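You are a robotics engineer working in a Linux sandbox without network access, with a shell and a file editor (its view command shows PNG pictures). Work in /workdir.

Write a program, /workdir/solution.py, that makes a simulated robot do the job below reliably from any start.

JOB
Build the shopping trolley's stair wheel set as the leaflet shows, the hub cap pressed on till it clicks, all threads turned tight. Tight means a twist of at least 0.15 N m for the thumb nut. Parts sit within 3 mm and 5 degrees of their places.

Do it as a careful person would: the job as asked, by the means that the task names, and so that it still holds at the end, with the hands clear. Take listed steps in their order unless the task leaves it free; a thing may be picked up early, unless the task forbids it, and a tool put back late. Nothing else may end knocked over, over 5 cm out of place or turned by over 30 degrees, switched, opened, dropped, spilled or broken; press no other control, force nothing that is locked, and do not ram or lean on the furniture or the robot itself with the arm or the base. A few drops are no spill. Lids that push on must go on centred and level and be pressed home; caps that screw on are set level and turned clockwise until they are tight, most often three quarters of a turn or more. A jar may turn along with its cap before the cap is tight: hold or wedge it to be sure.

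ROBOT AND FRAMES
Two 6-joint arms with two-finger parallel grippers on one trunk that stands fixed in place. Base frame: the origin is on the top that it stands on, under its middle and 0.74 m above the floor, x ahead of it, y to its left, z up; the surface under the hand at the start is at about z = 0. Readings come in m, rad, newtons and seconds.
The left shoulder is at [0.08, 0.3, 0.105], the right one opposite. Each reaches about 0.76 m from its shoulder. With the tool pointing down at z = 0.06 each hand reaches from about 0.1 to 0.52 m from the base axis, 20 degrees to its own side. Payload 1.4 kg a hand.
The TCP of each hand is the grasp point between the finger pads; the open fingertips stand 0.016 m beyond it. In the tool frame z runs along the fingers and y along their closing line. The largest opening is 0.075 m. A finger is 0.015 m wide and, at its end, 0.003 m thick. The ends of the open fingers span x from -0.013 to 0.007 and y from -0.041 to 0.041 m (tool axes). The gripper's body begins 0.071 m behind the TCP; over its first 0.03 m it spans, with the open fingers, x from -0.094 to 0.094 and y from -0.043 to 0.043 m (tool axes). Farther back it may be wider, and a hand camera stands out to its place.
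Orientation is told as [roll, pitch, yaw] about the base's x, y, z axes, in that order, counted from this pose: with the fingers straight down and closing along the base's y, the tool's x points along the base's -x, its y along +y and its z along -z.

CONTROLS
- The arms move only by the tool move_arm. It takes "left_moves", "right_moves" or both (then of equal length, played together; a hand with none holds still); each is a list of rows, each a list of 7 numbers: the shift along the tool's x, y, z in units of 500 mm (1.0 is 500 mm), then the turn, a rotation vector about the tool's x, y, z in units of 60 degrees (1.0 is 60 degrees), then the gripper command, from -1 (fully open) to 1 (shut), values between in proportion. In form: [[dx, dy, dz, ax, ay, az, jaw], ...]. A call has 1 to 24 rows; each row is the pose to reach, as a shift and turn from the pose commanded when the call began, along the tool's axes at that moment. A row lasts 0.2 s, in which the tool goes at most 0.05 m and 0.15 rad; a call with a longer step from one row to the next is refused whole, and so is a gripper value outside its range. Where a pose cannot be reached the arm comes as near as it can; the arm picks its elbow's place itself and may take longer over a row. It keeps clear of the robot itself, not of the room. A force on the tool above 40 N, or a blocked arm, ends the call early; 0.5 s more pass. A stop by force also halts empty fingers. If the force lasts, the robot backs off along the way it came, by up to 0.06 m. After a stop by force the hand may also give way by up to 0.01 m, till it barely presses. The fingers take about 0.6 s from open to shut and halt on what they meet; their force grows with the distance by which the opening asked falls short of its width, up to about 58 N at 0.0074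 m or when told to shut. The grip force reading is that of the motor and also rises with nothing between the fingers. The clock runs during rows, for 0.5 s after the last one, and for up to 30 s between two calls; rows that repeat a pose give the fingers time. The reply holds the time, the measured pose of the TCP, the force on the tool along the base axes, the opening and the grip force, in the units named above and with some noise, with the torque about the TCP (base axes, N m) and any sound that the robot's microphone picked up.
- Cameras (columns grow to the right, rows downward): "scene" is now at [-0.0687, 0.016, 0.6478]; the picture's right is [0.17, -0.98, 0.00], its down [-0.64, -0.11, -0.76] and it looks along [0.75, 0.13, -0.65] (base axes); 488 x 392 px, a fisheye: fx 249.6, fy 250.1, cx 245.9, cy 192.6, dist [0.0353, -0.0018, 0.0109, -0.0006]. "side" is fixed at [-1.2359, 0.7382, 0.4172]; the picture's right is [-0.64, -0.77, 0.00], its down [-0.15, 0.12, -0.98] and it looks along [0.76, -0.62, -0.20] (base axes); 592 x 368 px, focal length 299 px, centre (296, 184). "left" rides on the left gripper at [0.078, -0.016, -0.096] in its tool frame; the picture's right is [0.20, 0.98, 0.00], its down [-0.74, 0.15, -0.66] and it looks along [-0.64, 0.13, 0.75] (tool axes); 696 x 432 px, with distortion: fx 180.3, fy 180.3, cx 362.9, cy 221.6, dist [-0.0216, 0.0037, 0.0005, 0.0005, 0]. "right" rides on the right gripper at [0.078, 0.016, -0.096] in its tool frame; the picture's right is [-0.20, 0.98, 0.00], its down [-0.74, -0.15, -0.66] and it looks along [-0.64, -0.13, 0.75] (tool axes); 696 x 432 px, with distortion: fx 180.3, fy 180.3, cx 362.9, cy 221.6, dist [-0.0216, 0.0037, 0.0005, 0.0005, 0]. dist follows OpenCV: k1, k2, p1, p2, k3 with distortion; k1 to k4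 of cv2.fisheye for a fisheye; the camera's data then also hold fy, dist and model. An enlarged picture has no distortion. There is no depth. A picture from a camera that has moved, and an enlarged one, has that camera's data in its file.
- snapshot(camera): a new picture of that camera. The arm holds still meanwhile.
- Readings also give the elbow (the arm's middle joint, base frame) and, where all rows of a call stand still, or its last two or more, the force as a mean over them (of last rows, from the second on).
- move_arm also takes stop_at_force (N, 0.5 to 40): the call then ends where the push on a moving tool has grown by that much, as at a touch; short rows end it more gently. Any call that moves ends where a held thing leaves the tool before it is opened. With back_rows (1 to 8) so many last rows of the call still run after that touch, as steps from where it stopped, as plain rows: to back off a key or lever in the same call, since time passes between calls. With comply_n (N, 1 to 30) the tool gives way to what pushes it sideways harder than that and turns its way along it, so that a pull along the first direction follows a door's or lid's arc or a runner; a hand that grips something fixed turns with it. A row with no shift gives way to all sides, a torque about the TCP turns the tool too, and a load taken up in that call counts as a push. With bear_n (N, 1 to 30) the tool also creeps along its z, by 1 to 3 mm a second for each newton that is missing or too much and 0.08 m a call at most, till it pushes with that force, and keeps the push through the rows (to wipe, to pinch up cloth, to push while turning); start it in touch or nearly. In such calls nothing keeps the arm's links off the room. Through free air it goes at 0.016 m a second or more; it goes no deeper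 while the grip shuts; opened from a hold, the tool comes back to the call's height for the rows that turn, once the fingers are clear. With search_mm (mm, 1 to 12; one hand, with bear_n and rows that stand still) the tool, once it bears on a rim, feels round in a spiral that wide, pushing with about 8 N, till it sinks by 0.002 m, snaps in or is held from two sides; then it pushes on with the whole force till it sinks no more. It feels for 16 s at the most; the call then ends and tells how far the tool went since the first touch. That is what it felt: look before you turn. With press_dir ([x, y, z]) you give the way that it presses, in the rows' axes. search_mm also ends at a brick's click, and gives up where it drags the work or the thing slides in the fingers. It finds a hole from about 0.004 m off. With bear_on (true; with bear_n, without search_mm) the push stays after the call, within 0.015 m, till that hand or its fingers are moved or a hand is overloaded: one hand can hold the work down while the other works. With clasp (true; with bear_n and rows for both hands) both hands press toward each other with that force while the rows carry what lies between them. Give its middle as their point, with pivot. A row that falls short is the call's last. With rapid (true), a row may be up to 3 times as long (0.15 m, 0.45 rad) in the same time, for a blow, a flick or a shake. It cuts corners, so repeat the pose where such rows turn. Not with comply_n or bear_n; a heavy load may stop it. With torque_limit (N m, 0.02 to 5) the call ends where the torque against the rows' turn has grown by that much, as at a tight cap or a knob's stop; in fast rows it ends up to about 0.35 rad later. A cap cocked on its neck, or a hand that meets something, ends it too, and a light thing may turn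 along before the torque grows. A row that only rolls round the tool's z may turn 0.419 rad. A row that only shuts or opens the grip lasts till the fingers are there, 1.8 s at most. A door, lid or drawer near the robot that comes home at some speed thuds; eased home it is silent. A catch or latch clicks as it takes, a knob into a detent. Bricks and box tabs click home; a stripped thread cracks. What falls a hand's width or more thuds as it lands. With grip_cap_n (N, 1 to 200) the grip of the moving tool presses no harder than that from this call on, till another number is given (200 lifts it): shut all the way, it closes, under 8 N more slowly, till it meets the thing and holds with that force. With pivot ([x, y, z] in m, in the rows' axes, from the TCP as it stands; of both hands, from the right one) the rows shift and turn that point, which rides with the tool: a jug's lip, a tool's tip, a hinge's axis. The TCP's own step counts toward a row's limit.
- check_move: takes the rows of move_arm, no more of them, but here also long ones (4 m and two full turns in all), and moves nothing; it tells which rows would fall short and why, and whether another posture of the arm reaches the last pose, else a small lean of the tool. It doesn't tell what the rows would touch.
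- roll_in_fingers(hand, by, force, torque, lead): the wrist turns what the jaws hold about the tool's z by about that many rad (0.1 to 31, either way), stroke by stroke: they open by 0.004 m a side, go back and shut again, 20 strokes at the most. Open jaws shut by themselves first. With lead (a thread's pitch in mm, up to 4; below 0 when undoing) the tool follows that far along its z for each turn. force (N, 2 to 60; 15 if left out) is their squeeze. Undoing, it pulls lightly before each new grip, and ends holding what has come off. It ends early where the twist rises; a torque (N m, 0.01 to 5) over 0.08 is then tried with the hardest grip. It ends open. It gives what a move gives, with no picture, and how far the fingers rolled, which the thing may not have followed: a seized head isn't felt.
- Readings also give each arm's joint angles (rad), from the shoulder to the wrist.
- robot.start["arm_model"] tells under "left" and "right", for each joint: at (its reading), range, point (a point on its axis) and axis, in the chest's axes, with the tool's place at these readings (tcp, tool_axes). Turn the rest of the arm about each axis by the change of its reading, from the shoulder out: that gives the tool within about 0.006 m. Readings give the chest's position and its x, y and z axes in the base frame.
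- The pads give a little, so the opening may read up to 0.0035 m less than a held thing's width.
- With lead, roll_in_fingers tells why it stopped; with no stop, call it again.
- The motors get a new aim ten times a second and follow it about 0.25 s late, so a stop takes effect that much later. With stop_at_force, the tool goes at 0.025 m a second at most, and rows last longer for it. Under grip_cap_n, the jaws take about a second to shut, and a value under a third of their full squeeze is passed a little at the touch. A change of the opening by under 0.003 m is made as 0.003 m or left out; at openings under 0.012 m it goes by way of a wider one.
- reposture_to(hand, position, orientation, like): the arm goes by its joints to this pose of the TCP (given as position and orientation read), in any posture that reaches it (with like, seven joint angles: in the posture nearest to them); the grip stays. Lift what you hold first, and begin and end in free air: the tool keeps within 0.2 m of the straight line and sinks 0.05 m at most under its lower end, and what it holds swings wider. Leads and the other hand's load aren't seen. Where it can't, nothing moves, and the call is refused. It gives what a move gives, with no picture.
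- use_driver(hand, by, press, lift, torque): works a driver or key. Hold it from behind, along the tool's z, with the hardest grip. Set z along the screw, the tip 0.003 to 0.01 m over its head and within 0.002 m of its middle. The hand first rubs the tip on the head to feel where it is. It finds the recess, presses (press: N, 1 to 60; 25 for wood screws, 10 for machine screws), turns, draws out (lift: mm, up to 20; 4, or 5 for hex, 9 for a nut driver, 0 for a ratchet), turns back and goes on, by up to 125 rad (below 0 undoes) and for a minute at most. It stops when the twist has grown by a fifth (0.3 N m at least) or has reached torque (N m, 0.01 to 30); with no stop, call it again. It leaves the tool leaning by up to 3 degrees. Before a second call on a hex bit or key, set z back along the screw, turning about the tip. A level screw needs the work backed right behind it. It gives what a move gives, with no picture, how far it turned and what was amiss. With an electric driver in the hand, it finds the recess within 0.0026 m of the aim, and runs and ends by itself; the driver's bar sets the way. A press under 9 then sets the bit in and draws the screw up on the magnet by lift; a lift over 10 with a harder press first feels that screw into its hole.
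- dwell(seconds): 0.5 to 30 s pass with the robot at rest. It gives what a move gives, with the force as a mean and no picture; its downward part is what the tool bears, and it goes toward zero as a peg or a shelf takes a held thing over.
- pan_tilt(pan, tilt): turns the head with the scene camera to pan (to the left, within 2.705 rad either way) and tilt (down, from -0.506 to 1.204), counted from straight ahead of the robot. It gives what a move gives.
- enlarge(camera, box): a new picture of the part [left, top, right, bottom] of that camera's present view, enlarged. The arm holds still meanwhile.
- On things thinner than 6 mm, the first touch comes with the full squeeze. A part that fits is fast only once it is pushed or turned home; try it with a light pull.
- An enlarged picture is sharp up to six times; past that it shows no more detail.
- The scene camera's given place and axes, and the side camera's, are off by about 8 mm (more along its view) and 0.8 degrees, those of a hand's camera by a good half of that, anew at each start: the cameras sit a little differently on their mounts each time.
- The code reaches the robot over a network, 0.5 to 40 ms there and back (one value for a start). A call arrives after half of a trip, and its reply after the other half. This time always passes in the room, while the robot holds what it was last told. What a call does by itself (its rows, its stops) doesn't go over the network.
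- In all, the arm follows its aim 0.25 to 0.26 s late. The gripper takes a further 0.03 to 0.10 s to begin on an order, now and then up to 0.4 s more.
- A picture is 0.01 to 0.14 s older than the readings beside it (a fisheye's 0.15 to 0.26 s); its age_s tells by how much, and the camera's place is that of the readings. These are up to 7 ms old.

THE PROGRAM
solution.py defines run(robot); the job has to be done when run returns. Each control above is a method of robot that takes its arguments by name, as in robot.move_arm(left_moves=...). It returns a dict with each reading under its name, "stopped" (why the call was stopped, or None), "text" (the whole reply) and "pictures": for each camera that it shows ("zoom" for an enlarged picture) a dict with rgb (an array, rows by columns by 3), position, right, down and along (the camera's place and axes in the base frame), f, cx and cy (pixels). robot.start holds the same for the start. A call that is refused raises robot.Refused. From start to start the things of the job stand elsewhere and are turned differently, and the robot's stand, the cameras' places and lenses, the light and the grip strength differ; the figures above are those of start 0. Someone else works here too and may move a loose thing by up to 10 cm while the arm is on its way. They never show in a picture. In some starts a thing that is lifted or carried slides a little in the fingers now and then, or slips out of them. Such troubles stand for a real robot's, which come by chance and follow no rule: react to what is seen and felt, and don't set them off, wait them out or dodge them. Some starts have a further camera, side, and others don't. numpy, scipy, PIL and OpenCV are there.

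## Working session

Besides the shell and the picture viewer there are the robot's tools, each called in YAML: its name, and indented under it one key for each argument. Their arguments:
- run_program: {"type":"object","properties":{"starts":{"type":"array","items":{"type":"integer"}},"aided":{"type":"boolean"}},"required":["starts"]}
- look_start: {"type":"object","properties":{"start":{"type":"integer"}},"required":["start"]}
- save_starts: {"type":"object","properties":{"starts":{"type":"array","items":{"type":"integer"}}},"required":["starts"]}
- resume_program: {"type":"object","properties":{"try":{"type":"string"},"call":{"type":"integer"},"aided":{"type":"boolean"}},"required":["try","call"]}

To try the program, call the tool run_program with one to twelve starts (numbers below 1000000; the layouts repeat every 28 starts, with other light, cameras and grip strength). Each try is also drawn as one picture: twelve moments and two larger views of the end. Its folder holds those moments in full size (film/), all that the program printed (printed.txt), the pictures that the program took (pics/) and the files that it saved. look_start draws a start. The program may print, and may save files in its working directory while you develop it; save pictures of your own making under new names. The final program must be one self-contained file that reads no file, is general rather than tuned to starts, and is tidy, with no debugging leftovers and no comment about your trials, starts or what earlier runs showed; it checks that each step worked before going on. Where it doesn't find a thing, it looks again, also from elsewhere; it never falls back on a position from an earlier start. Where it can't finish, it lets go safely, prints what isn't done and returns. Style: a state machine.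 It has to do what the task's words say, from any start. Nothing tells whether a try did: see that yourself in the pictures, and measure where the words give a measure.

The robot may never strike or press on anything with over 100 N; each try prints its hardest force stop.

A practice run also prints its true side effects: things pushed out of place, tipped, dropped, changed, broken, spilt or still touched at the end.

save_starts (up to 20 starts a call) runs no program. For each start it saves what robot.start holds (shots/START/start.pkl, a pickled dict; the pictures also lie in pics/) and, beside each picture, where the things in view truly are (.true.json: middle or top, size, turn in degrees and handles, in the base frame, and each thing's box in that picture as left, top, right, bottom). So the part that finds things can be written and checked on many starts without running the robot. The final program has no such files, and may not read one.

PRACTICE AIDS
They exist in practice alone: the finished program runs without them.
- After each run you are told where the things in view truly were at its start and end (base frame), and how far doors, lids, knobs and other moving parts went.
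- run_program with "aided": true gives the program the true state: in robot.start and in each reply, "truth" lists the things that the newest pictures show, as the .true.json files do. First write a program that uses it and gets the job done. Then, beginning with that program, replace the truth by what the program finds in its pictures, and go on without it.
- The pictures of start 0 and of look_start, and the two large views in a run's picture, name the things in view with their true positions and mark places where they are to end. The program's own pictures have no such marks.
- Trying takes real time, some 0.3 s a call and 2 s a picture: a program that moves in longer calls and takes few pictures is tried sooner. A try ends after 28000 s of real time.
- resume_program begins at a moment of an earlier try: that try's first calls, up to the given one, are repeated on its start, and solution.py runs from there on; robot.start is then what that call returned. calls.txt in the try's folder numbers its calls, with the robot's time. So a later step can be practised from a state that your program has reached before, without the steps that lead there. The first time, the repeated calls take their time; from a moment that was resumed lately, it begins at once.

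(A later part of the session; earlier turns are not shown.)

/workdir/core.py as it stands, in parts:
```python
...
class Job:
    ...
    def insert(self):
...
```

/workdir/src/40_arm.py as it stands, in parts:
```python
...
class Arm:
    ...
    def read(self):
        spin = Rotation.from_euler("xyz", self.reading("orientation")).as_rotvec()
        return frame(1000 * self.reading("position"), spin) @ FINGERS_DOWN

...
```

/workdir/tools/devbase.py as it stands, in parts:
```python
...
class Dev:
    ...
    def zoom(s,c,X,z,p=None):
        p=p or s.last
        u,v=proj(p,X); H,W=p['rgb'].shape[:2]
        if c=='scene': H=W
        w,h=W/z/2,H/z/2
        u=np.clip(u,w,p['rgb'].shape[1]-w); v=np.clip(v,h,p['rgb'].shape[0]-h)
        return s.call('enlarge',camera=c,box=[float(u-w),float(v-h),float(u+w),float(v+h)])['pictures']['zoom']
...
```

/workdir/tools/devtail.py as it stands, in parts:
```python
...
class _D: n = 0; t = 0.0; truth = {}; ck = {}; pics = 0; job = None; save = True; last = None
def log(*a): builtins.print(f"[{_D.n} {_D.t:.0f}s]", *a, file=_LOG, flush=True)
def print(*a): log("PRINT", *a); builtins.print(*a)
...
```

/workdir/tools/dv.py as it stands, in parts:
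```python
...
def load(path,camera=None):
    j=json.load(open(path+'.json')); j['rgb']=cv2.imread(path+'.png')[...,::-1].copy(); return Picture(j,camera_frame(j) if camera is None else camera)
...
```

```bash
cd /workdir; cat src/70_job.py; cat tools/devtail.py tools/build.py tools/x_truth.py tools/dv.py tools/brief.sh; cat /tmp/x1.py
```

```text
# ---------------------------------------------------------------------------------------------
# The job, as a state machine: each state returns the next one
# ---------------------------------------------------------------------------------------------

def six_of(xy, z, tilt, yaw):
    """Six numbers for a fit, from mm and degrees."""
    return np.array([xy, xy, z, tilt * DEG, tilt * DEG, yaw * DEG])


def grip_pose(thing, yaw, lean):
    """The tool's pose for taking a thing."""
    half = (thing.kind.height - thing.kind.tips) / 2
    pinch = carry(thing.pose, (0, 0, thing.kind.tips + half * np.cos(lean) + 6.5 * np.sin(lean)))
    return tool_pose(pinch, yaw, lean) @ frame((-0.5, 0, half - Fingers.tip))


class Job:
    def __init__(self, robot):
        self.rig = Rig(robot)
        self.arms = [Arm(self.rig, hand) for hand in ("left", "right")]
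        self.arm = self.axle = self.part = self.held = None
        self.loose = []
        self.steps = [(kind, seat) for kind in LEAFLET[1:] for seat in kind.seats]

    def run(self, state):
        while state:
            state = self.step(state)

    def step(self, state):
        return state()

    # -- seeing

    def hiders(self, picture, thing):
        """All that may stand between the camera and a thing."""
        pieces = list(picture.fingers)
        for other in self.loose + [self.axle]:
            if other is self.part and self.held is not None:
                other.pose = picture.tool @ self.held
            if other is not thing and apart(other.pose, thing.pose) < 200:
                pieces += other.placed
        return pieces

    def sight(self, thing, slack):
        """Measures a thing that stands on the table within slack mm of its known place."""
        turn = 0.01 if thing.kind.round else max(1.5, slack / 2)
        guess = level(thing.pose, thing.kind.stand)
        picture = self.arm.look(extent(thing.placed), slack + 4)
        hiders = self.hiders(picture, thing)
        reach = six_of(slack, 0, 0, 0 if thing.kind.round else turn)
        found = fit([picture], thing.body, guess, six_of(slack, 0.4, 0.3, turn), reach, hiders=hiders)
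        if found.match > 0.4:
            thing.pose = found.pose
            if thing.carried:
                hiders += placed(thing.body[len(thing.kind.body):], thing.pose)
                own = fit([picture], thing.kind.body, thing.pose, six_of(0.7, 0.4, 0.3, 0.5),
                          six_of(1.5, 0, 0, 1), hiders=hiders)
                if own.count > 25:
                    thing.pose = own.pose
        return found

    def sight_held(self):
        """Measures how the part lies in the fingers."""
        arm, part = self.arm, self.part
        guess = arm.tool @ self.held
        picture = arm.look(extent(placed(part.body, guess)), 8)
        pivot = picture.tool @ frame((0, 0, 10))
        turn = 0.01 if part.kind.round else 2
        found = fit([picture], part.body, picture.tool @ self.held,
                    [1.0, 0.5, 0.15, 0.5 * DEG, 1.5 * DEG, turn * DEG], [3, 2, 0, 0, 0, 0],
                    pivot=pivot, hiders=picture.fingers)
        if found.match > 0.5:
            self.held = inv(picture.tool) @ found.pose
        return found

    # -- planning

    def view_pose(self, thing, turn=0.0, lean=0.0, height=Arm.CRUISE, ahead=0.0):
        bearing = self.arm.bearing(thing.pose)
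        place = carry(frame((*thing.pose[:2, 3], height), (0, 0, bearing + turn)), (ahead, 0, 0))
        return tool_pose(place, bearing + turn, lean)

    def plan_grip(self):
        arm, part = self.arm, self.part
        for lean in np.array([0, 6, 12, 18, 24, 32]) * DEG:
            for turn in (0, 0.3, -0.3, 0.6, -0.6, 0.9, -0.9):
                pose = grip_pose(part, arm.bearing(part.pose) + turn, lean)
                if (arm.reaches(pose) and arm.reaches(raised(pose, 35))
                        and arm.accepts([arm.aloft(pose), raised(pose, 35), pose])):
                    return arm.bearing(part.pose) + turn, lean
        raise Trouble("no grip")

    def on_axis(self, height):
        """The tool's pose that holds the part upright over its seat, its foot at this height."""
        kind, seat = self.steps[0]
        mouth = self.axle.pose @ raised(seat, kind.entry - seat[2, 3])
        upright = level(mouth, mouth[2, 3] + height - kind.entry)
        lack = self.yaw - heading(-(upright @ inv(self.held))[:, 0])
        if not kind.round:
            lack = THIRD * np.round(lack / THIRD)
        return upright @ frame(spin=(0, 0, lack)) @ inv(self.held)

    def foot(self):
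        """How far the held part's foot is off its seat's axis, and its height."""
        lack = inv(self.on_axis(0) @ self.held) @ self.arm.tool @ self.held
        turn = 0 if self.part.kind.round else abs(heading(lack[:, 0])) * Star.arm
        log("foot", six(lack), "lag %.1f" % self.arm.lag)
        return norm(lack[:2, 3]) + 0.5 * turn, lack[2, 3]

    def sink(self, step):
        """Lowers the aim by a step, keeping the part on its axis. Tells the foot's new height."""
        self.arm.nudge(self.on_axis(self.foot()[1]), 0.6, step)
        return self.foot()[1]

    # -- states

    def survey(self):
        raise NotImplementedError

    def calibrate(self):
        arm = self.arm
        outer = next(thing for thing in self.loose if thing.kind is OUTER_PLATE)
        views = [(outer, 0, 10, 128, 0), (outer, 0.8, 10, 128, 0), (outer, -0.8, 10, 128, 0),
                 (outer, 0, 30, 110, 50), (outer, 0, 0, 70, -30), (self.axle, 0, 0, 120, 10),
                 (self.axle, 1.0, 0, 110, 10), (self.axle, -1.0, 0, 110, 10),
                 (self.axle, 0, 25, 128, 40)]
        for thing, turn, lean, height, ahead in views:
            pose = self.view_pose(thing, turn, lean * DEG, height, ahead)
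            arm.travel(pose if arm.reaches(pose) else arm.aloft(pose))
            if not arm.calibrated:
                arm.calibrated = arm.calibrate_mount()
            slack = (35, 25, 15, 12)[len(arm.sightings)] if len(arm.sightings) < 4 else 10
            picture = arm.look(extent(thing.placed), slack + 10)
            found = fit([picture], thing.body, thing.pose, six_of(slack, slack / 3, slack / 8, 5),
                        six_of(slack, 0, 0, 8), hiders=picture.fingers)
            if found.match > 0.6:
                arm.sightings.append(Sighting(arm.joints, picture.read, thing,
                                              inv(picture.camera) @ found.pose, found.doubt))
                log("calibration", arm.calibrate_joints(), arm.error[:9] / DEG, arm.error[9:12])
        return self.choose_part

    def choose_part(self):
        if not self.steps:
            return None
        self.part = next(thing for thing in self.loose if thing.kind is self.steps[0][0])
        return self.approach

    def approach(self):
        arm, part = self.arm, self.part
        self.grip = self.plan_grip()
        arm.asked_opening = part.kind.width + 18
        over = part.kind.height - part.kind.tips
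        arm.travel(raised(grip_pose(part, *self.grip), over + 20))
        self.sight(part, 20)
        arm.move(raised(grip_pose(part, *self.grip), over + 5))
        arm.settle(raised(grip_pose(part, *self.grip), over + 5), 1.0)
        self.sight(part, 3)
        return self.grasp

    def grasp(self):
        arm, part = self.arm, self.part
        pose = grip_pose(part, *self.grip)
        arm.move(pose, 8.0)
        arm.settle(pose, 0.5)
        log("grip lack", six(inv(arm.tool) @ pose))
        arm.jaws(0, grip_cap_n=25)
        self.held = inv(arm.tool) @ part.pose
        log("held", six(self.held))
        self.sight_held()
        arm.move(raised(arm.tool, 35), 6.0)
        self.sight_held()
        log("held", six(self.held))
        return self.bring

    def bring(self):
        arm, (kind, seat) = self.arm, self.steps[0]
        self.yaw = arm.bearing(self.axle.pose @ seat)
        arm.travel(self.on_axis(max(kind.entry + 8, 72) if kind is not SPACER_TUBE else 30))
        self.sight(self.axle, 8)
        return self.align

    def align(self):
        arm, kind = self.arm, self.part.kind
        self.sight_held()
        for _ in range(14):
            off, height = self.foot()
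            if off < 0.5 and height < kind.entry + 3.5:
                break
            wanted = max(kind.entry + 2, height - 12) if off < 1.5 else max(height, kind.entry + 2)
            arm.nudge(self.on_axis(wanted), 0.8)
            self.sight(self.axle, 2)
        return self.insert

    def insert(self):
        arm, (kind, seat) = self.arm, self.steps[0]
        height, free = self.foot()[1], max(arm.lag, 0)
        while height > kind.entry - 3 and arm.lag < free + 7:
            height = self.sink(2.5)
        if kind in (THUMB_NUT, HUB_CAP):
            return {THUMB_NUT: self.screw, HUB_CAP: self.press}[kind]
        if height > kind.entry - 3:
            log("BLOCKED")
            arm.nudge(self.on_axis(height + 4), 1.0, -arm.lag + 1)
            self.sight(self.axle, 2)
            return self.align
        while arm.lag < (36 if height > seat[2, 3] + 1.5 else 7):
            height = self.sink(8 if height > seat[2, 3] + 8 else 4)
        self.sight_held()
        return self.release

    def screw(self):
        return None

    def press(self):
        return None

    def release(self):
        arm, part = self.arm, self.part
        aim = frame((0, 0, max(0, arm.lag))) @ arm.aim
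        arm.play([aim, aim])
        arm.jaws(part.kind.width + 12)
        self.held = None
        arm.move(raised(arm.tool, 40), 10.0)
        self.loose.remove(part)
        part.pose = self.steps.pop(0)[1]
        self.axle.carried.append(part)
        self.sight(self.axle, 3)
        show_truth(next(n for n, k in _NAMES.items() if k is part.kind), "axle plate")
        return self.choose_part


def run(robot):
    job = Job(robot)
    job.run(job.survey)


# ======================= DEV TAIL =======================
import pickle, io, base64, zlib, time, builtins, traceback, sys
np.set_printoptions(precision=2, suppress=True, linewidth=220)
_LOG = open("dev.txt", "w")
class _D: n = 0; t = 0.0; truth = {}; ck = {}; pics = 0; job = None; save = True; last = None
def log(*a): builtins.print(f"[{_D.n} {_D.t:.0f}s]", *a, file=_LOG, flush=True)
def print(*a): log("PRINT", *a); builtins.print(*a)
def six(p): return offset_of(p) * [1, 1, 1, 1 / DEG, 1 / DEG, 1 / DEG]
class _Proxy:
    def __init__(s, robot): s.r = robot; s.start = robot.start; s.Refused = robot.Refused
    def __getattr__(s, name):
        def call(**k):
            _D.n += 1
            try: r = getattr(s.r, name)(**k)
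            except s.Refused as e: log("REFUSED", name, e); raise
            _D.t = r.get("t", _D.t); _D.last = r
            if r.get("pictures") and "truth" in r: _D.truth = r["truth"]
            if name == "check_move":
                if "every row" not in r["text"]: log("  check:", r["text"][:200].replace("\n", " | "))
            elif "left_position" in r:
                h = k.get("hand") or ("right" if "right_moves" in k else "left")
                o = {a: b for a, b in k.items() if not a.endswith("_moves")}
                rows = k.get(h + "_moves")
                extra = [l for l in r["text"].split("\n") if l and "joints allow" not in l and not l.startswith(("t:", "left_", "right_", "chest", "head", "truth"))]
                log("   ", name, len(rows) if rows else "", o or "", np.array(r[h + "_position"]) * 1000, "F", r[h + "_wrist_force"], "M", r[h + "_ft_torque"], "w", round(r[h + "_gripper_width"] * 1000, 1), r[h + "_grip_force"], r["stopped"] or "", " | ".join(extra)[:400])
            return r
        return call
def _overlay(p, body, pose, hiders):
    im = np.ascontiguousarray(np.clip(p.rgb[..., ::-1], 0, 255).astype(np.uint8))
    P, Tn = visible_edges(placed(body, pose), p.eye, hiders); ok = p.shows(p.project(P)); P, Tn = P[ok], Tn[ok]
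    if len(P):
        uv = p.project(P); sc = p.scale(P.mean(0)); g, w = p.nearest_edges(uv, p.normals(P, Tn), max(2, 0.4 * sc))
        for a, gg, ww in zip(uv, g, w): cv2.circle(im, tuple(np.round(a * 16).astype(int)), 18, (0, 255, 0) if ww > 0.3 and abs(gg) < max(1, 0.2 * sc) else (255, 0, 255), -1, cv2.LINE_AA, 4)
    return im
_fit = fit
_FITS = []
def fit(pictures, body, guess, spread, reach=None, pivot=None, hiders=()):
    r = _fit(pictures, body, guess, spread, reach, pivot, hiders)
    pv = guess if pivot is None else pivot
    who = sys._getframe(1).f_code.co_name + "<" + sys._getframe(2).f_code.co_name
    if _D.save and hasattr(pictures[0], "read"):
        _D.pics += 1
        log("  fit", _D.pics, who, "match %.2f n %d" % (r.match, r.count), "step", six(inv(pv) @ r.pose @ inv(guess) @ pv), "sd", np.sqrt(np.diag(r.doubt)) * [1, 1, 1, 57, 57, 57])
        cv2.imwrite(f"fit{_D.pics:03d}_c{_D.n}.jpg", _overlay(pictures[0], body, r.pose, hiders), [cv2.IMWRITE_JPEG_QUALITY, 80])
        _FITS.append(dict(k=_D.pics, call=_D.n, who=who, camera=pictures[0].camera, body=body, guess=guess, spread=spread, reach=reach, pivot=pivot, hiders=hiders, pose=r.pose, tool=getattr(pictures[0], "tool", None)))
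    return r
class _Pk(pickle.Pickler):
    def persistent_id(s, o):
        if isinstance(o, _Proxy): return "@robot"
        return s.names.get(id(o))
def _dumps(o):
    b = io.BytesIO(); p = _Pk(b); G = globals()
    p.names = {id(v): k for k, v in G.items() if not k.startswith("_") and (isinstance(v, (Kind, Lathe)) or isinstance(v, type) and v.__module__ == Kind.__module__)}
    p.dump(o); return zlib.compress(b.getvalue())
def _loads(b, robot):
    u = pickle.Unpickler(io.BytesIO(zlib.decompress(b)))
    class U(pickle.Unpickler):
        def persistent_load(s, k): return robot if k == "@robot" else globals()[k]
    return U(io.BytesIO(zlib.decompress(b))).load()
_step = Job.step
def _dev_step(self, state):
    keep = self.rig.readings
    self.rig.readings = {k: v for k, v in keep.items() if k not in ("pictures", "truth")}
    _D.ck[_D.n] = _dumps((self, state.__name__, _D.n))
    self.rig.readings = keep
    log("STATE", state.__name__, self.part.kind.name if getattr(self, "part", None) else "")
    return _step(self, state)
Job.step = _dev_step
_NAMES = {"axle plate": AXLE_PLATE, "spacer tube": SPACER_TUBE, "brass bush": BRASS_BUSH, "trolley wheel": TROLLEY_WHEEL, "outer plate": OUTER_PLATE, "thumb nut": THUMB_NUT, "hub cap": HUB_CAP}
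def truth_things(truth):
    out = []
    for t in truth:
        k = _NAMES.get(t["name"])
        if k:
            c = 1000 * np.array(t["centre"]); yaw = (t["yaw"] + 90) * DEG
            if not k.round: c[:2] -= 15 * np.array([np.cos(yaw), np.sin(yaw)])
            out.append(Thing(k, frame((c[0], c[1], 1000 * t["foot_top_z"][0]), (0, 0, yaw))))
    return out
def show_truth(*names):
    for t in _D.truth:
        if t["name"] in names: log("  TRUTH", t["name"], t["centre"], "yaw", t["yaw"], "tilt", t["tilt"], t["foot_top_z"])
def run(robot):
    P = _Proxy(robot); _D.truth = robot.start.get("truth", [])
    try:
        if RESUME:
            job, name, _D.n = _loads(base64.b64decode(RESUME), P); job.rig.readings = robot.start if "left_position" in robot.start else job.rig.readings
            _D.job = job; job.run(getattr(job, globals().get("RESUME_STATE", name)))
        else:
            _D.job = job = Job(P); job.run(job.survey)
    except Exception:
        log(traceback.format_exc()); builtins.print(traceback.format_exc()[-900:])
    finally:
        pickle.dump(_D.ck, open("ckpt.pkl", "wb")); open("fits.bin", "wb").write(_dumps(_FITS))
        log("cpu", time.process_time())
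"""build.py final | dev [extra.py ...] [--resume RUN CALL]"""
import sys,glob,base64,pickle,zlib,os
os.chdir('/workdir')
src=''.join(open(f).read() for f in sorted(glob.glob('src/*.py')))
open('core.py','w').write(src)
a=sys.argv[1:]
if a and a[0]=='final': open('solution.py','w').write(src.rstrip()+'\n')
elif a:
    out=src+open('tools/devtail.py').read(); state='None'
    if '--resume' in a:
        i=a.index('--resume'); ck=pickle.load(open(a[i+1]+'/ckpt.pkl','rb')); state=repr(base64.b64encode(ck[int(a[i+2])]).decode()); a=a[:i]
    out+=f'\nRESUME={state}\n'
    for f in a[1:]: out+='\n'+open(f).read()
    open('solution.py','w').write(out)
    compile(out,'solution.py','exec')
def _survey(self):
    things = truth_things(_D.truth); rng = np.random.default_rng(1)
    for t in things: t.pose = frame((*rng.normal(0, 3, 2), 0)) @ t.pose
    self.axle = next(t for t in things if t.kind is AXLE_PLATE); self.loose = [t for t in things if t is not self.axle]
    self.arm = min(self.arms, key=lambda a: norm(a.base - self.axle.pose[:2, 3]))
    return self.calibrate
_survey.__name__ = "survey"; Job.survey = _survey
import sys,json,pickle,glob; sys.path.insert(0,'/workdir'); sys.path.insert(0,'/workdir/tools')
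from core import *
from mont import mont
np.set_printoptions(precision=2,suppress=True,linewidth=200)
def load(path,camera=None):
    j=json.load(open(path+'.json')); j['rgb']=cv2.imread(path+'.png')[...,::-1].copy(); return Picture(j,camera_frame(j) if camera is None else camera)
def overlay(p,body,pose,hiders=(),im=None,z=1):
    if im is None: im=cv2.resize(np.clip(p.rgb[...,::-1],0,255).astype(np.uint8),None,fx=z,fy=z,interpolation=cv2.INTER_CUBIC)
    P,Tn=visible_edges(placed(body,pose),p.eye,hiders); ok=p.shows(p.project(P)); P,Tn=P[ok],Tn[ok]
    if len(P):
        uv=p.project(P); sc=p.scale(P.mean(0)); g,w=p.nearest_edges(uv,p.normals(P,Tn),max(2,0.4*sc))
        for a,gg,ww in zip(uv,g,w): cv2.circle(im,tuple(np.round(((a+.5)*z-.5)*16).astype(int)),14,(0,255,0) if ww>0.3 and abs(gg)<max(1,0.2*sc) else (255,0,255),-1,cv2.LINE_AA,4)
    return im
import io,zlib,core
def loadbin(path):
    class U(pickle.Unpickler):
        def persistent_load(s,k): return None if k=='@robot' else getattr(core,k)
    return U(io.BytesIO(zlib.decompress(open(path,'rb').read()))).load()
def fits(run):
    F=loadbin(run+'/fits.bin'); m=zooms(run)
    for f in F: f['path']=m.get(f['call'])
    return {f['k']:f for f in F}
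def six(p): return offset_of(p)*[1,1,1,1/DEG,1/DEG,1/DEG]
def zooms(run):
    names=sorted(glob.glob(run+'/pics/*_zoom.png'),key=lambda n:int(n.split('/')[-1].split('_')[0]))
    calls=[int(l.split()[0]) for l in open(run+'/calls.txt') if 'enlarge' in l]
    return {c:n[:-4] for c,n in zip(calls[::-1],names[::-1])}
#!/bin/bash
# brief.sh RUN [from] [to] : condensed log
awk -F'[][ ]' -v a=${2:-0} -v b=${3:-99999} '!/^\[/ || ($2>=a && $2<=b)' runs/$1*/dev.txt | grep -v "move_arm" | sed 's/ sd \[.*//' | uniq | cut -c1-${W:-150}
_cp = Job.choose_part
def choose_part(self):
    r = _cp(self)
    if r and self.part.kind is OUTER_PLATE: self.part.pose = frame((373-15+7, 196, 0))
    return r
Job.choose_part = choose_part
```

```bash
cd /workdir; python3 - <<'E'
s=open('tools/devtail.py').read()
s=s.replace('''class _Proxy:
''','''class _Spent(BaseException): pass
DEV_BUDGET = 300; DEV_MINUTES = 25; _T0 = time.time(); _D.used = 0
class _Proxy:
''')
s=s.replace('''            _D.n += 1
''','''            _D.used += 1
            if _D.used > DEV_BUDGET or time.time() - _T0 > 60 * DEV_MINUTES: raise _Spent("dev budget spent")
            _D.n += 1
''')
s=s.replace("    except Exception:\n","    except (Exception, _Spent):\n")
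s=s.replace('log("cpu", time.process_time())','log("cpu", time.process_time(), "real", time.time() - _T0, "calls", _D.used)')
open('tools/devtail.py','w').write(s)
E
ls runs; ls view | head -30; ls runs/011_start0 | head -8; tail -5 runs/011_start0/calls.txt
```

```text
003_start0
004_start0
005_start0
006_start0
007_start0
007_start17
007_start3
008_start0
009_start0
010_start0
011_start0
012_start0
012_start31
013_start0
014_start0
a.png
b.png
calls.txt
ckpt.pkl
dev.txt
film
film.png
fit001_c94.jpg
fit002_c98.jpg
fit003_c102.jpg
390 394.4 s move_arm
391 395.5 s move_arm
392 396.6 s move_arm
393 397.7 s move_arm
394 397.8 s enlarge
```

View /workdir/start0/pics/000_scene.png

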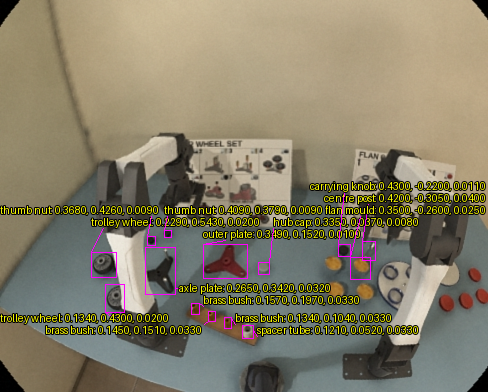

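```bash
cd /workdir; ls runs/006_start0/pics/*.png | wc -l; cat tools/mont.py; python3 - <<'E'
import sys,glob; sys.path.insert(0,'tools')
from mont import mont
import cv2
fs=sorted(glob.glob('runs/006_start0/pics/*zoom.png'))
print(len(fs))
import inspect; print(inspect.signature(mont))
E
```

```text
36
import sys, cv2, numpy as np
def mont(imgs, cols, out, scale=1.0, labels=None):
    imgs=[cv2.imread(i) if isinstance(i,str) else i for i in imgs]
    imgs=[cv2.resize(i,None,fx=scale,fy=scale,interpolation=cv2.INTER_CUBIC if scale>1 else cv2.INTER_AREA) if scale!=1 else i.copy() for i in imgs]
    h=max(i.shape[0] for i in imgs); w=max(i.shape[1] for i in imgs)
    rows=(len(imgs)+cols-1)//cols
    M=np.zeros((rows*h,cols*w,3),np.uint8)
    for k,i in enumerate(imgs):
        if i.ndim==2: i=cv2.cvtColor(i,cv2.COLOR_GRAY2BGR)
        if labels: cv2.putText(i,str(labels[k]),(3,14),0,0.5,(0,0,0),3);cv2.putText(i,str(labels[k]),(3,14),0,0.5,(0,255,255),1)
        r,c=divmod(k,cols); M[r*h:r*h+i.shape[0],c*w:c*w+i.shape[1]]=i
    cv2.imwrite(out,M)
if __name__=='__main__':
    mont(sys.argv[4:],int(sys.argv[2]),sys.argv[1],float(sys.argv[3]),labels=[a.split('/')[-1][:-4] for a in sys.argv[4:]])
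20
(imgs, cols, out, scale=1.0, labels=None)
```

```bash
cd /workdir; python3 tools/mont.py view/a.png 4 0.55 $(ls runs/006_start0/pics/*zoom.png)
```

```text
(no output)
```

View /workdir/view/a.png

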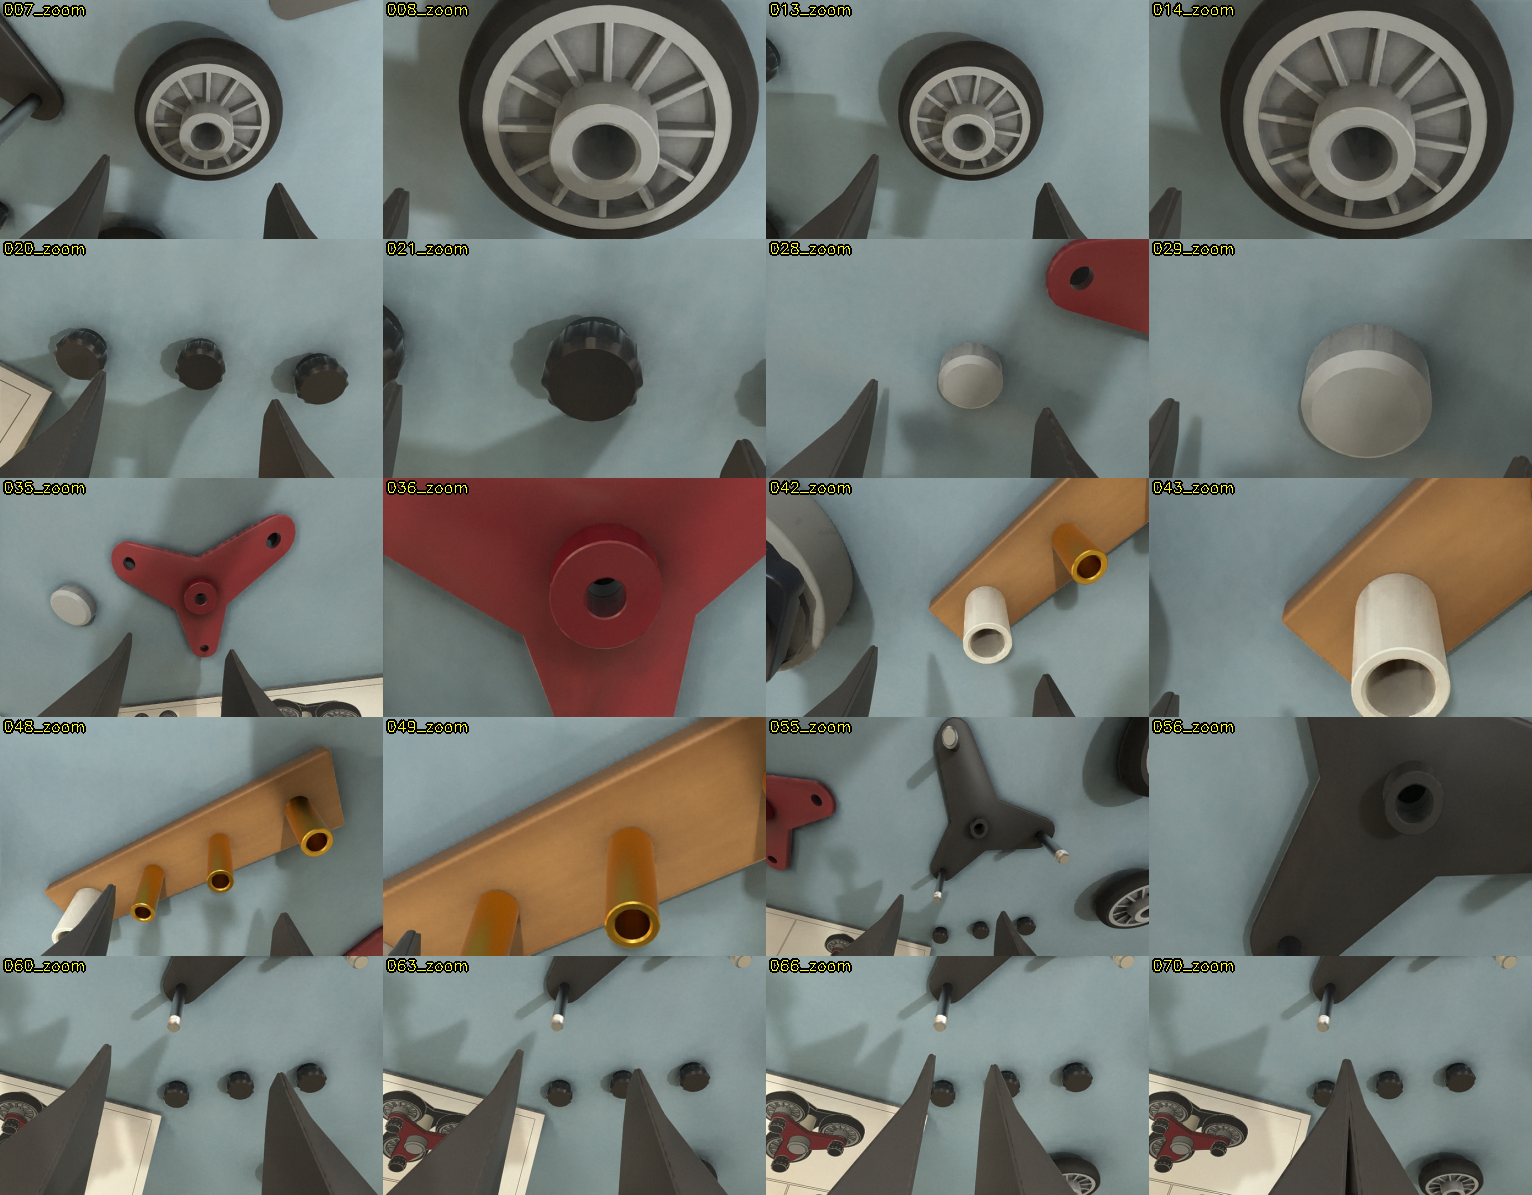

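```bash
cd /workdir; grep -m3 -n "out of reach" runs/014_start0/dev.txt | cut -c1-600; echo; tools/brief.sh 014 91 200 | head -60; ls -la runs/014_start0 | head -5; du -sh runs/*
```

```text
90:[195 210s]     move_arm 2  [213.4 302.9  55.5] F [-0.1, 0.2, 0.6] M [0.03, 0.05, -0.04] w 13.2 25.4  left hand out of reach, approached as far as the arm can: row 1 (row 1: the arm would meet the robot's body; short by 0.005 m and 0.0 rad)
93:[196 211s]     move_arm 2  [213.4 302.9  55.5] F [-0.7, 0.2, 1.0] M [0.01, 0.04, 0.01] w 13.2 25.3  left hand out of reach, approached as far as the arm can: row 1 (row 1: the arm would meet the robot's body; short by 0.005 m and 0.0 rad)
96:[197 212s]     move_arm 2  [213.4 302.9  55.4] F [-0.4, -0.3, 0.6] M [0.02, 0.06, 0.03] w 13.2 25.2  left hand out of reach, approached as far as the arm can: row 1 (row 1: the arm would meet the robot's body; short by 0.004 m and 0.0 rad)

[156 0s] STATE bring brass bush
[158 182s]   fit 1 sight<bring match 0.74 n 276 step [-0.02  0.51 -0.12 -0.06  0.15 -0.08]
[158 182s]   fit 2 sight<bring match 0.89 n 177 step [ 0.02  0.04 -0.22  0.06  0.01  0.05]
[158 182s] STATE align brass bush
[159 182s]   fit 3 sight_held<align match 0.95 n 55 step [ 0.04  0.   -0.01 -0.06  0.05  0.  ]
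[159 182s] foot [ 1.7  -1.8  72.07  0.02  0.18 -0.25] lag -1.1
[161 184s]   fit 4 sight<align match 0.75 n 278 step [-0.67  0.35 -0.08 -0.08  0.21  0.16]
[161 184s]   fit 5 sight<align match 0.92 n 182 step [-0.03  0.   -0.07  0.04  0.05  0.02]
[161 184s] foot [ 1.29 -0.24 71.99  0.09  0.07 -0.08] lag -1.0
[163 186s]   fit 6 sight<align match 0.73 n 263 step [ 0.   -0.27  0.15 -0.24  0.26 -0.13]
[163 186s]   fit 7 sight<align match 0.89 n 159 step [ 0.03  0.04 -0.28  0.16 -0.04  0.1 ]
[163 186s] foot [-1.28  0.06 67.83 -0.02  0.25  0.03] lag -0.4
[165 187s]   fit 8 sight<align match 0.75 n 272 step [ 0.07 -0.2  -0.07 -0.15  0.18 -0.05]
[165 187s]   fit 9 sight<align match 0.91 n 169 step [-0.03 -0.02 -0.06  0.04  0.03  0.02]
[165 187s] foot [ 0.67  1.78 67.34  0.15 -0.47  0.15] lag 0.5
[167 188s]   fit 10 sight<align match 0.73 n 263 step [-0.01 -0.01 -0.13 -0.18  0.19 -0.05]
[167 188s]   fit 11 sight<align match 0.87 n 160 step [-0.01  0.01 -0.14  0.08  0.04  0.04]
[167 188s] foot [ 0.14  1.13 66.85  0.   -0.22  0.03] lag -0.1
[169 190s]   fit 12 sight<align match 0.73 n 262 step [-0.27 -0.06 -0.03 -0.08  0.24 -0.13]
[169 190s]   fit 13 sight<align match 0.91 n 165 step [-0.04 -0.01 -0.03  0.05  0.06  0.02]
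[169 190s] foot [ 0.62 -0.07 66.01  0.09  0.07  0.04] lag -0.0
[171 191s]   fit 14 sight<align match 0.74 n 261 step [-0.02  0.34 -0.21 -0.08  0.23  0.16]
[171 191s]   fit 15 sight<align match 0.91 n 160 step [-0.03 -0.   -0.06  0.05  0.05  0.02]
[171 191s] foot [-0.15 -0.56 66.01 -0.06  0.1   0.04] lag -0.2
[173 192s]   fit 16 sight<align match 0.72 n 256 step [-0.03 -0.04 -0.18 -0.1   0.22 -0.02]
[173 192s]   fit 17 sight<align match 0.91 n 160 step [-0.03  0.01 -0.08  0.06  0.06  0.02]
[173 192s] foot [-0.22 -0.5  65.88 -0.12  0.19  0.03] lag -0.3
[175 193s]   fit 18 sight<align match 0.73 n 255 step [ 0.28  0.23 -0.27 -0.1   0.2  -0.07]
[175 193s]   fit 19 sight<align match 0.92 n 158 step [-0.02  0.02 -0.1   0.09  0.06  0.04]
[175 193s] foot [-0.97 -0.88 65.02 -0.11  0.2   0.04] lag -1.4
[177 195s]   fit 20 sight<align match 0.75 n 261 step [ 1.04  0.54 -0.43 -0.27  0.23  0.96]
[177 195s]   fit 21 sight<align match 0.90 n 155 step [-0.97 -0.5   0.01  0.25  0.06 -0.92]
[177 195s] foot [-1.   -0.83 65.16 -0.09  0.15  0.15] lag -2.1
[179 196s]   fit 22 sight<align match 0.72 n 255 step [-0.12 -0.11 -0.15 -0.04  0.2   0.  ]
[179 196s]   fit 23 sight<align match 0.88 n 158 step [-0.03 -0.02 -0.03  0.04  0.03  0.01]
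[179 196s] foot [-0.62 -0.06 65.83 -0.03 -0.16  0.15] lag -1.9
[181 197s]   fit 24 sight<align match 0.72 n 259 step [ 0.29 -0.87 -0.05 -0.03  0.22 -0.24]
[181 197s]   fit 25 sight<align match 0.93 n 169 step [-0.03 -0.01 -0.03  0.03  0.05  0.01]
[181 197s] foot [-0.32  0.62 65.88 -0.08 -0.07 -0.25] lag -1.8
[183 198s]   fit 26 sight<align match 0.71 n 256 step [-0.08  0.27  0.09 -0.14  0.22 -0.01]
[183 198s]   fit 27 sight<align match 0.91 n 166 step [-0.03 -0.01 -0.08  0.06  0.03  0.03]
[183 198s] foot [-0.09  0.61 65.72 -0.08 -0.07 -0.25] lag -1.9
[185 200s]   fit 28 sight<align match 0.74 n 265 step [ 0.17 -0.1  -0.22 -0.09  0.21 -0.02]
[185 200s]   fit 29 sight<align match 0.90 n 162 step [-0.03  0.   -0.06  0.04  0.05  0.02]
[185 200s] foot [-0.1   0.14 66.07 -0.11 -0.06  0.26] lag -2.1
[185 200s] STATE insert brass bush
[185 200s] foot [-0.1   0.14 66.07 -0.11 -0.06  0.26] lag -2.1
[186 201s] foot [ 0.49  0.11 63.96  0.14 -0.03  0.03] lag -1.7
[187 202s] foot [-0.01  0.04 62.82  0.09  0.06 -0.08] lag -0.3
[188 203s] foot [ 0.1  -0.42 60.12  0.09  0.07 -0.08] lag -0.5
[189 204s] foot [ 0.6  -0.12 52.16  0.23 -0.18  0.03] lag -0.5
[190 205s] foot [ 0.51  0.37 44.4  -0.06  0.33  0.04] lag -0.3
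[191 206s] foot [-0.36 -0.08 36.62 -0.07  0.32  0.15] lag -0.1
[192 207s] foot [-0.11  0.65 27.71  0.15 -0.24  0.16] lag -1.1
[193 208s] foot [-1.32 -0.01 19.52 -0.06  0.22 -0.26] lag -1.2
[194 210s] foot [-0.38  0.87 13.68 -0.14  0.02 -0.25] lag 1.0
[195 210s] foot [-0.38  0.87 13.68 -0.14  0.02 -0.25] lag 5.0
[196 211s] foot [-0.38  0.87 13.68 -0.14  0.02 -0.25] lag 9.0
[197 212s] foot [-0.37  0.87 13.58 -0.14  0.02 -0.25] lag 13.0
[198 212s] foot [-0.37  0.87 13.58 -0.14  0.02 -0.25] lag 17.0
total 13980
drwxr-xr-x  4 agent agent     4096 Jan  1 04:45 .
drwxr-xr-x 17 agent agent     4096 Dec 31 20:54 ..
-rw-r--r--  1 agent agent   757222 Jan  1  1970 calls.txt
-rw-r--r--  1 agent agent 11678483 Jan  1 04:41 dev.txt
4.6M	runs/003_start0
8.3M	runs/004_start0
6.2M	runs/005_start0
17M	runs/006_start0
17M	runs/007_start0
18M	runs/007_start17
20M	runs/007_start3
15M	runs/008_start0
5.5M	runs/009_start0
16M	runs/010_start0
39M	runs/011_start0
5.0M	runs/012_start0
5.2M	runs/012_start31
4.4M	runs/013_start0
22M	runs/014_start0
```

```bash
cd /workdir; ls shots/0 shots/0/pics; python3 - <<'E'
import json,glob,numpy as np
for s in range(28):
    T={}
    for f in glob.glob(f'shots/{s}/pics/*.true.json'):
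        j=json.load(open(f))
        for t in (j if isinstance(j,list) else j.get('things',j)):
            T[(t['name'],tuple(t['centre']))]=t
    ax=[t for t in T.values() if t['name']=='axle plate'][0]
    c=np.array(ax['centre'][:2])*1000; yaw=np.radians(ax['yaw']+90); c-=15*np.array([np.cos(yaw),np.sin(yaw)])
    b=np.array([60,300 if c[1]>0 else -300])
    o=f"{s:2d} hub {c.round()} r={np.linalg.norm(c-b):.0f} ro={np.linalg.norm(c-b*[1,-1]):.0f} |"
    for n in ['spacer tube','brass bush','trolley wheel','outer plate','thumb nut','hub cap']:
        o+=' '+n.split()[-1]+':'+','.join('%.0f'%np.linalg.norm(np.array(t['centre'][:2])*1000-b) for t in T.values() if t['name']==n)
    print(o)
E
```

```text
shots/0:
pics
start.pkl

shots/0/pics:
000_left.json
000_left.png
000_left.true.json
000_right.json
000_right.png
000_right.true.json
000_scene.json
000_scene.png
000_scene.true.json
000_side.json
000_side.png
000_side.true.json
 0 hub [250. 344.] r=195 ro=672 | tube:255 bush:141,172,210 wheel:150,296,479 plate:325 nut:358,333,320 cap:381
 1 hub [227. 316.] r=168 ro=638 | tube:310 bush:196,229,265 wheel:201,289,378 plate:311 nut:341,292,297 cap:493
 2 hub [293.  86.] r=316 ro=451 | tube:561 bush:415,462,508 wheel:131,160,263 plate:496 nut:261,257,317 cap:592
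 3 hub [314. 294.] r=254 ro=646 | tube:279 bush:195,214,241 wheel:190,337,266 plate:322 nut:357,319,375 cap:441
 4 hub [226. 307.] r=166 ro=629 | tube:296 bush:176,210,249 wheel:248,305,481 plate:341 nut:370,313,356 cap:457
 5 hub [245. 313.] r=185 ro=640 | tube:344 bush:243,271,304 wheel:245,314,394 plate:373 nut:342,351,348 cap:432
 6 hub [328. 197.] r=287 ro=565 | tube:298 bush:163,204,247 wheel:136,206,338 plate:356 nut:271,206,349 cap:470
 7 hub [253. 324.] r=195 ro=653 | tube:308 bush:238,253,276 wheel:230,335,445 plate:370 nut:310,336,355 cap:487
 8 hub [215. 314.] r=156 ro=634 | tube:295 bush:151,196,242 wheel:277,338,443 plate:328 nut:352,317,394 cap:373
 9 hub [239. 309.] r=180 ro=635 | tube:329 bush:215,247,284 wheel:252,327,432 plate:362 nut:351,370,328 cap:462
10 hub [230. 333.] r=173 ro=655 | tube:282 bush:133,181,228 wheel:213,343,424 plate:243 nut:337,317,288 cap:400
11 hub [229. 320.] r=170 ro=642 | tube:298 bush:163,204,247 wheel:216,327,434 plate:329 nut:305,371,284 cap:369
12 hub [301. 284.] r=242 ro=632 | tube:305 bush:201,229,263 wheel:205,333,379 plate:354 nut:288,344,386 cap:466
13 hub [234. 332.] r=177 ro=656 | tube:285 bush:167,200,238 wheel:231,320,422 plate:317 nut:303,316,412 cap:452
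14 hub [217. 305.] r=157 ro=626 | tube:278 bush:135,179,225 wheel:211,359,393 plate:361 nut:238,365,374 cap:270
15 hub [229. 303.] r=169 ro=626 | tube:282 bush:181,207,239 wheel:237,166,360 plate:308 nut:329,352,373 cap:414
16 hub [269. 274.] r=211 ro=611 | tube:294 bush:154,197,242 wheel:223,292,390 plate:345 nut:362,362,305 cap:363
17 hub [ 286. -201.] r=247 ro=549 | tube:300 bush:173,210,252 wheel:249,427,465 plate:327 nut:418,358,338 cap:356
18 hub [219. 331.] r=162 ro=651 | tube:307 bush:192,224,262 wheel:260,322,395 plate:385 nut:355,388,308 cap:457
19 hub [305. 273.] r=246 ro=623 | tube:335 bush:221,254,290 wheel:151,351,393 plate:357 nut:221,268,373 cap:499
20 hub [281. 286.] r=222 ro=626 | tube:253 bush:108,153,200 wheel:178,380,478 plate:306 nut:273,282,391 cap:414
21 hub [216. 184.] r=195 ro=508 | tube:401 bush:304,331,362 wheel:196,276,356 plate:445 nut:386,268,336 cap:561
22 hub [320. 300.] r=260 ro=654 | tube:275 bush:140,181,224 wheel:239,330,380 plate:298 nut:348,327,381 cap:472
23 hub [208. 313.] r=148 ro=630 | tube:317 bush:166,215,263 wheel:242,384,444 plate:372 nut:358,302,423 cap:447
24 hub [268. 290.] r=208 ro=626 | tube:276 bush:150,186,227 wheel:179,330,426 plate:341 nut:331,332,344 cap:472
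25 hub [290. 170.] r=264 ro=524 | tube:299 bush:153,199,246 wheel:207,250,425 plate:376 nut:309,372,392 cap:520
26 hub [235. 296.] r=175 ro=621 | tube:325 bush:178,224,271 wheel:205,280,422 plate:327 nut:255,348,295 cap:420
27 hub [226. 304.] r=166 ro=627 | tube:318 bush:200,234,271 wheel:222,363,435 plate:322 nut:315,362,380 cap:387
```

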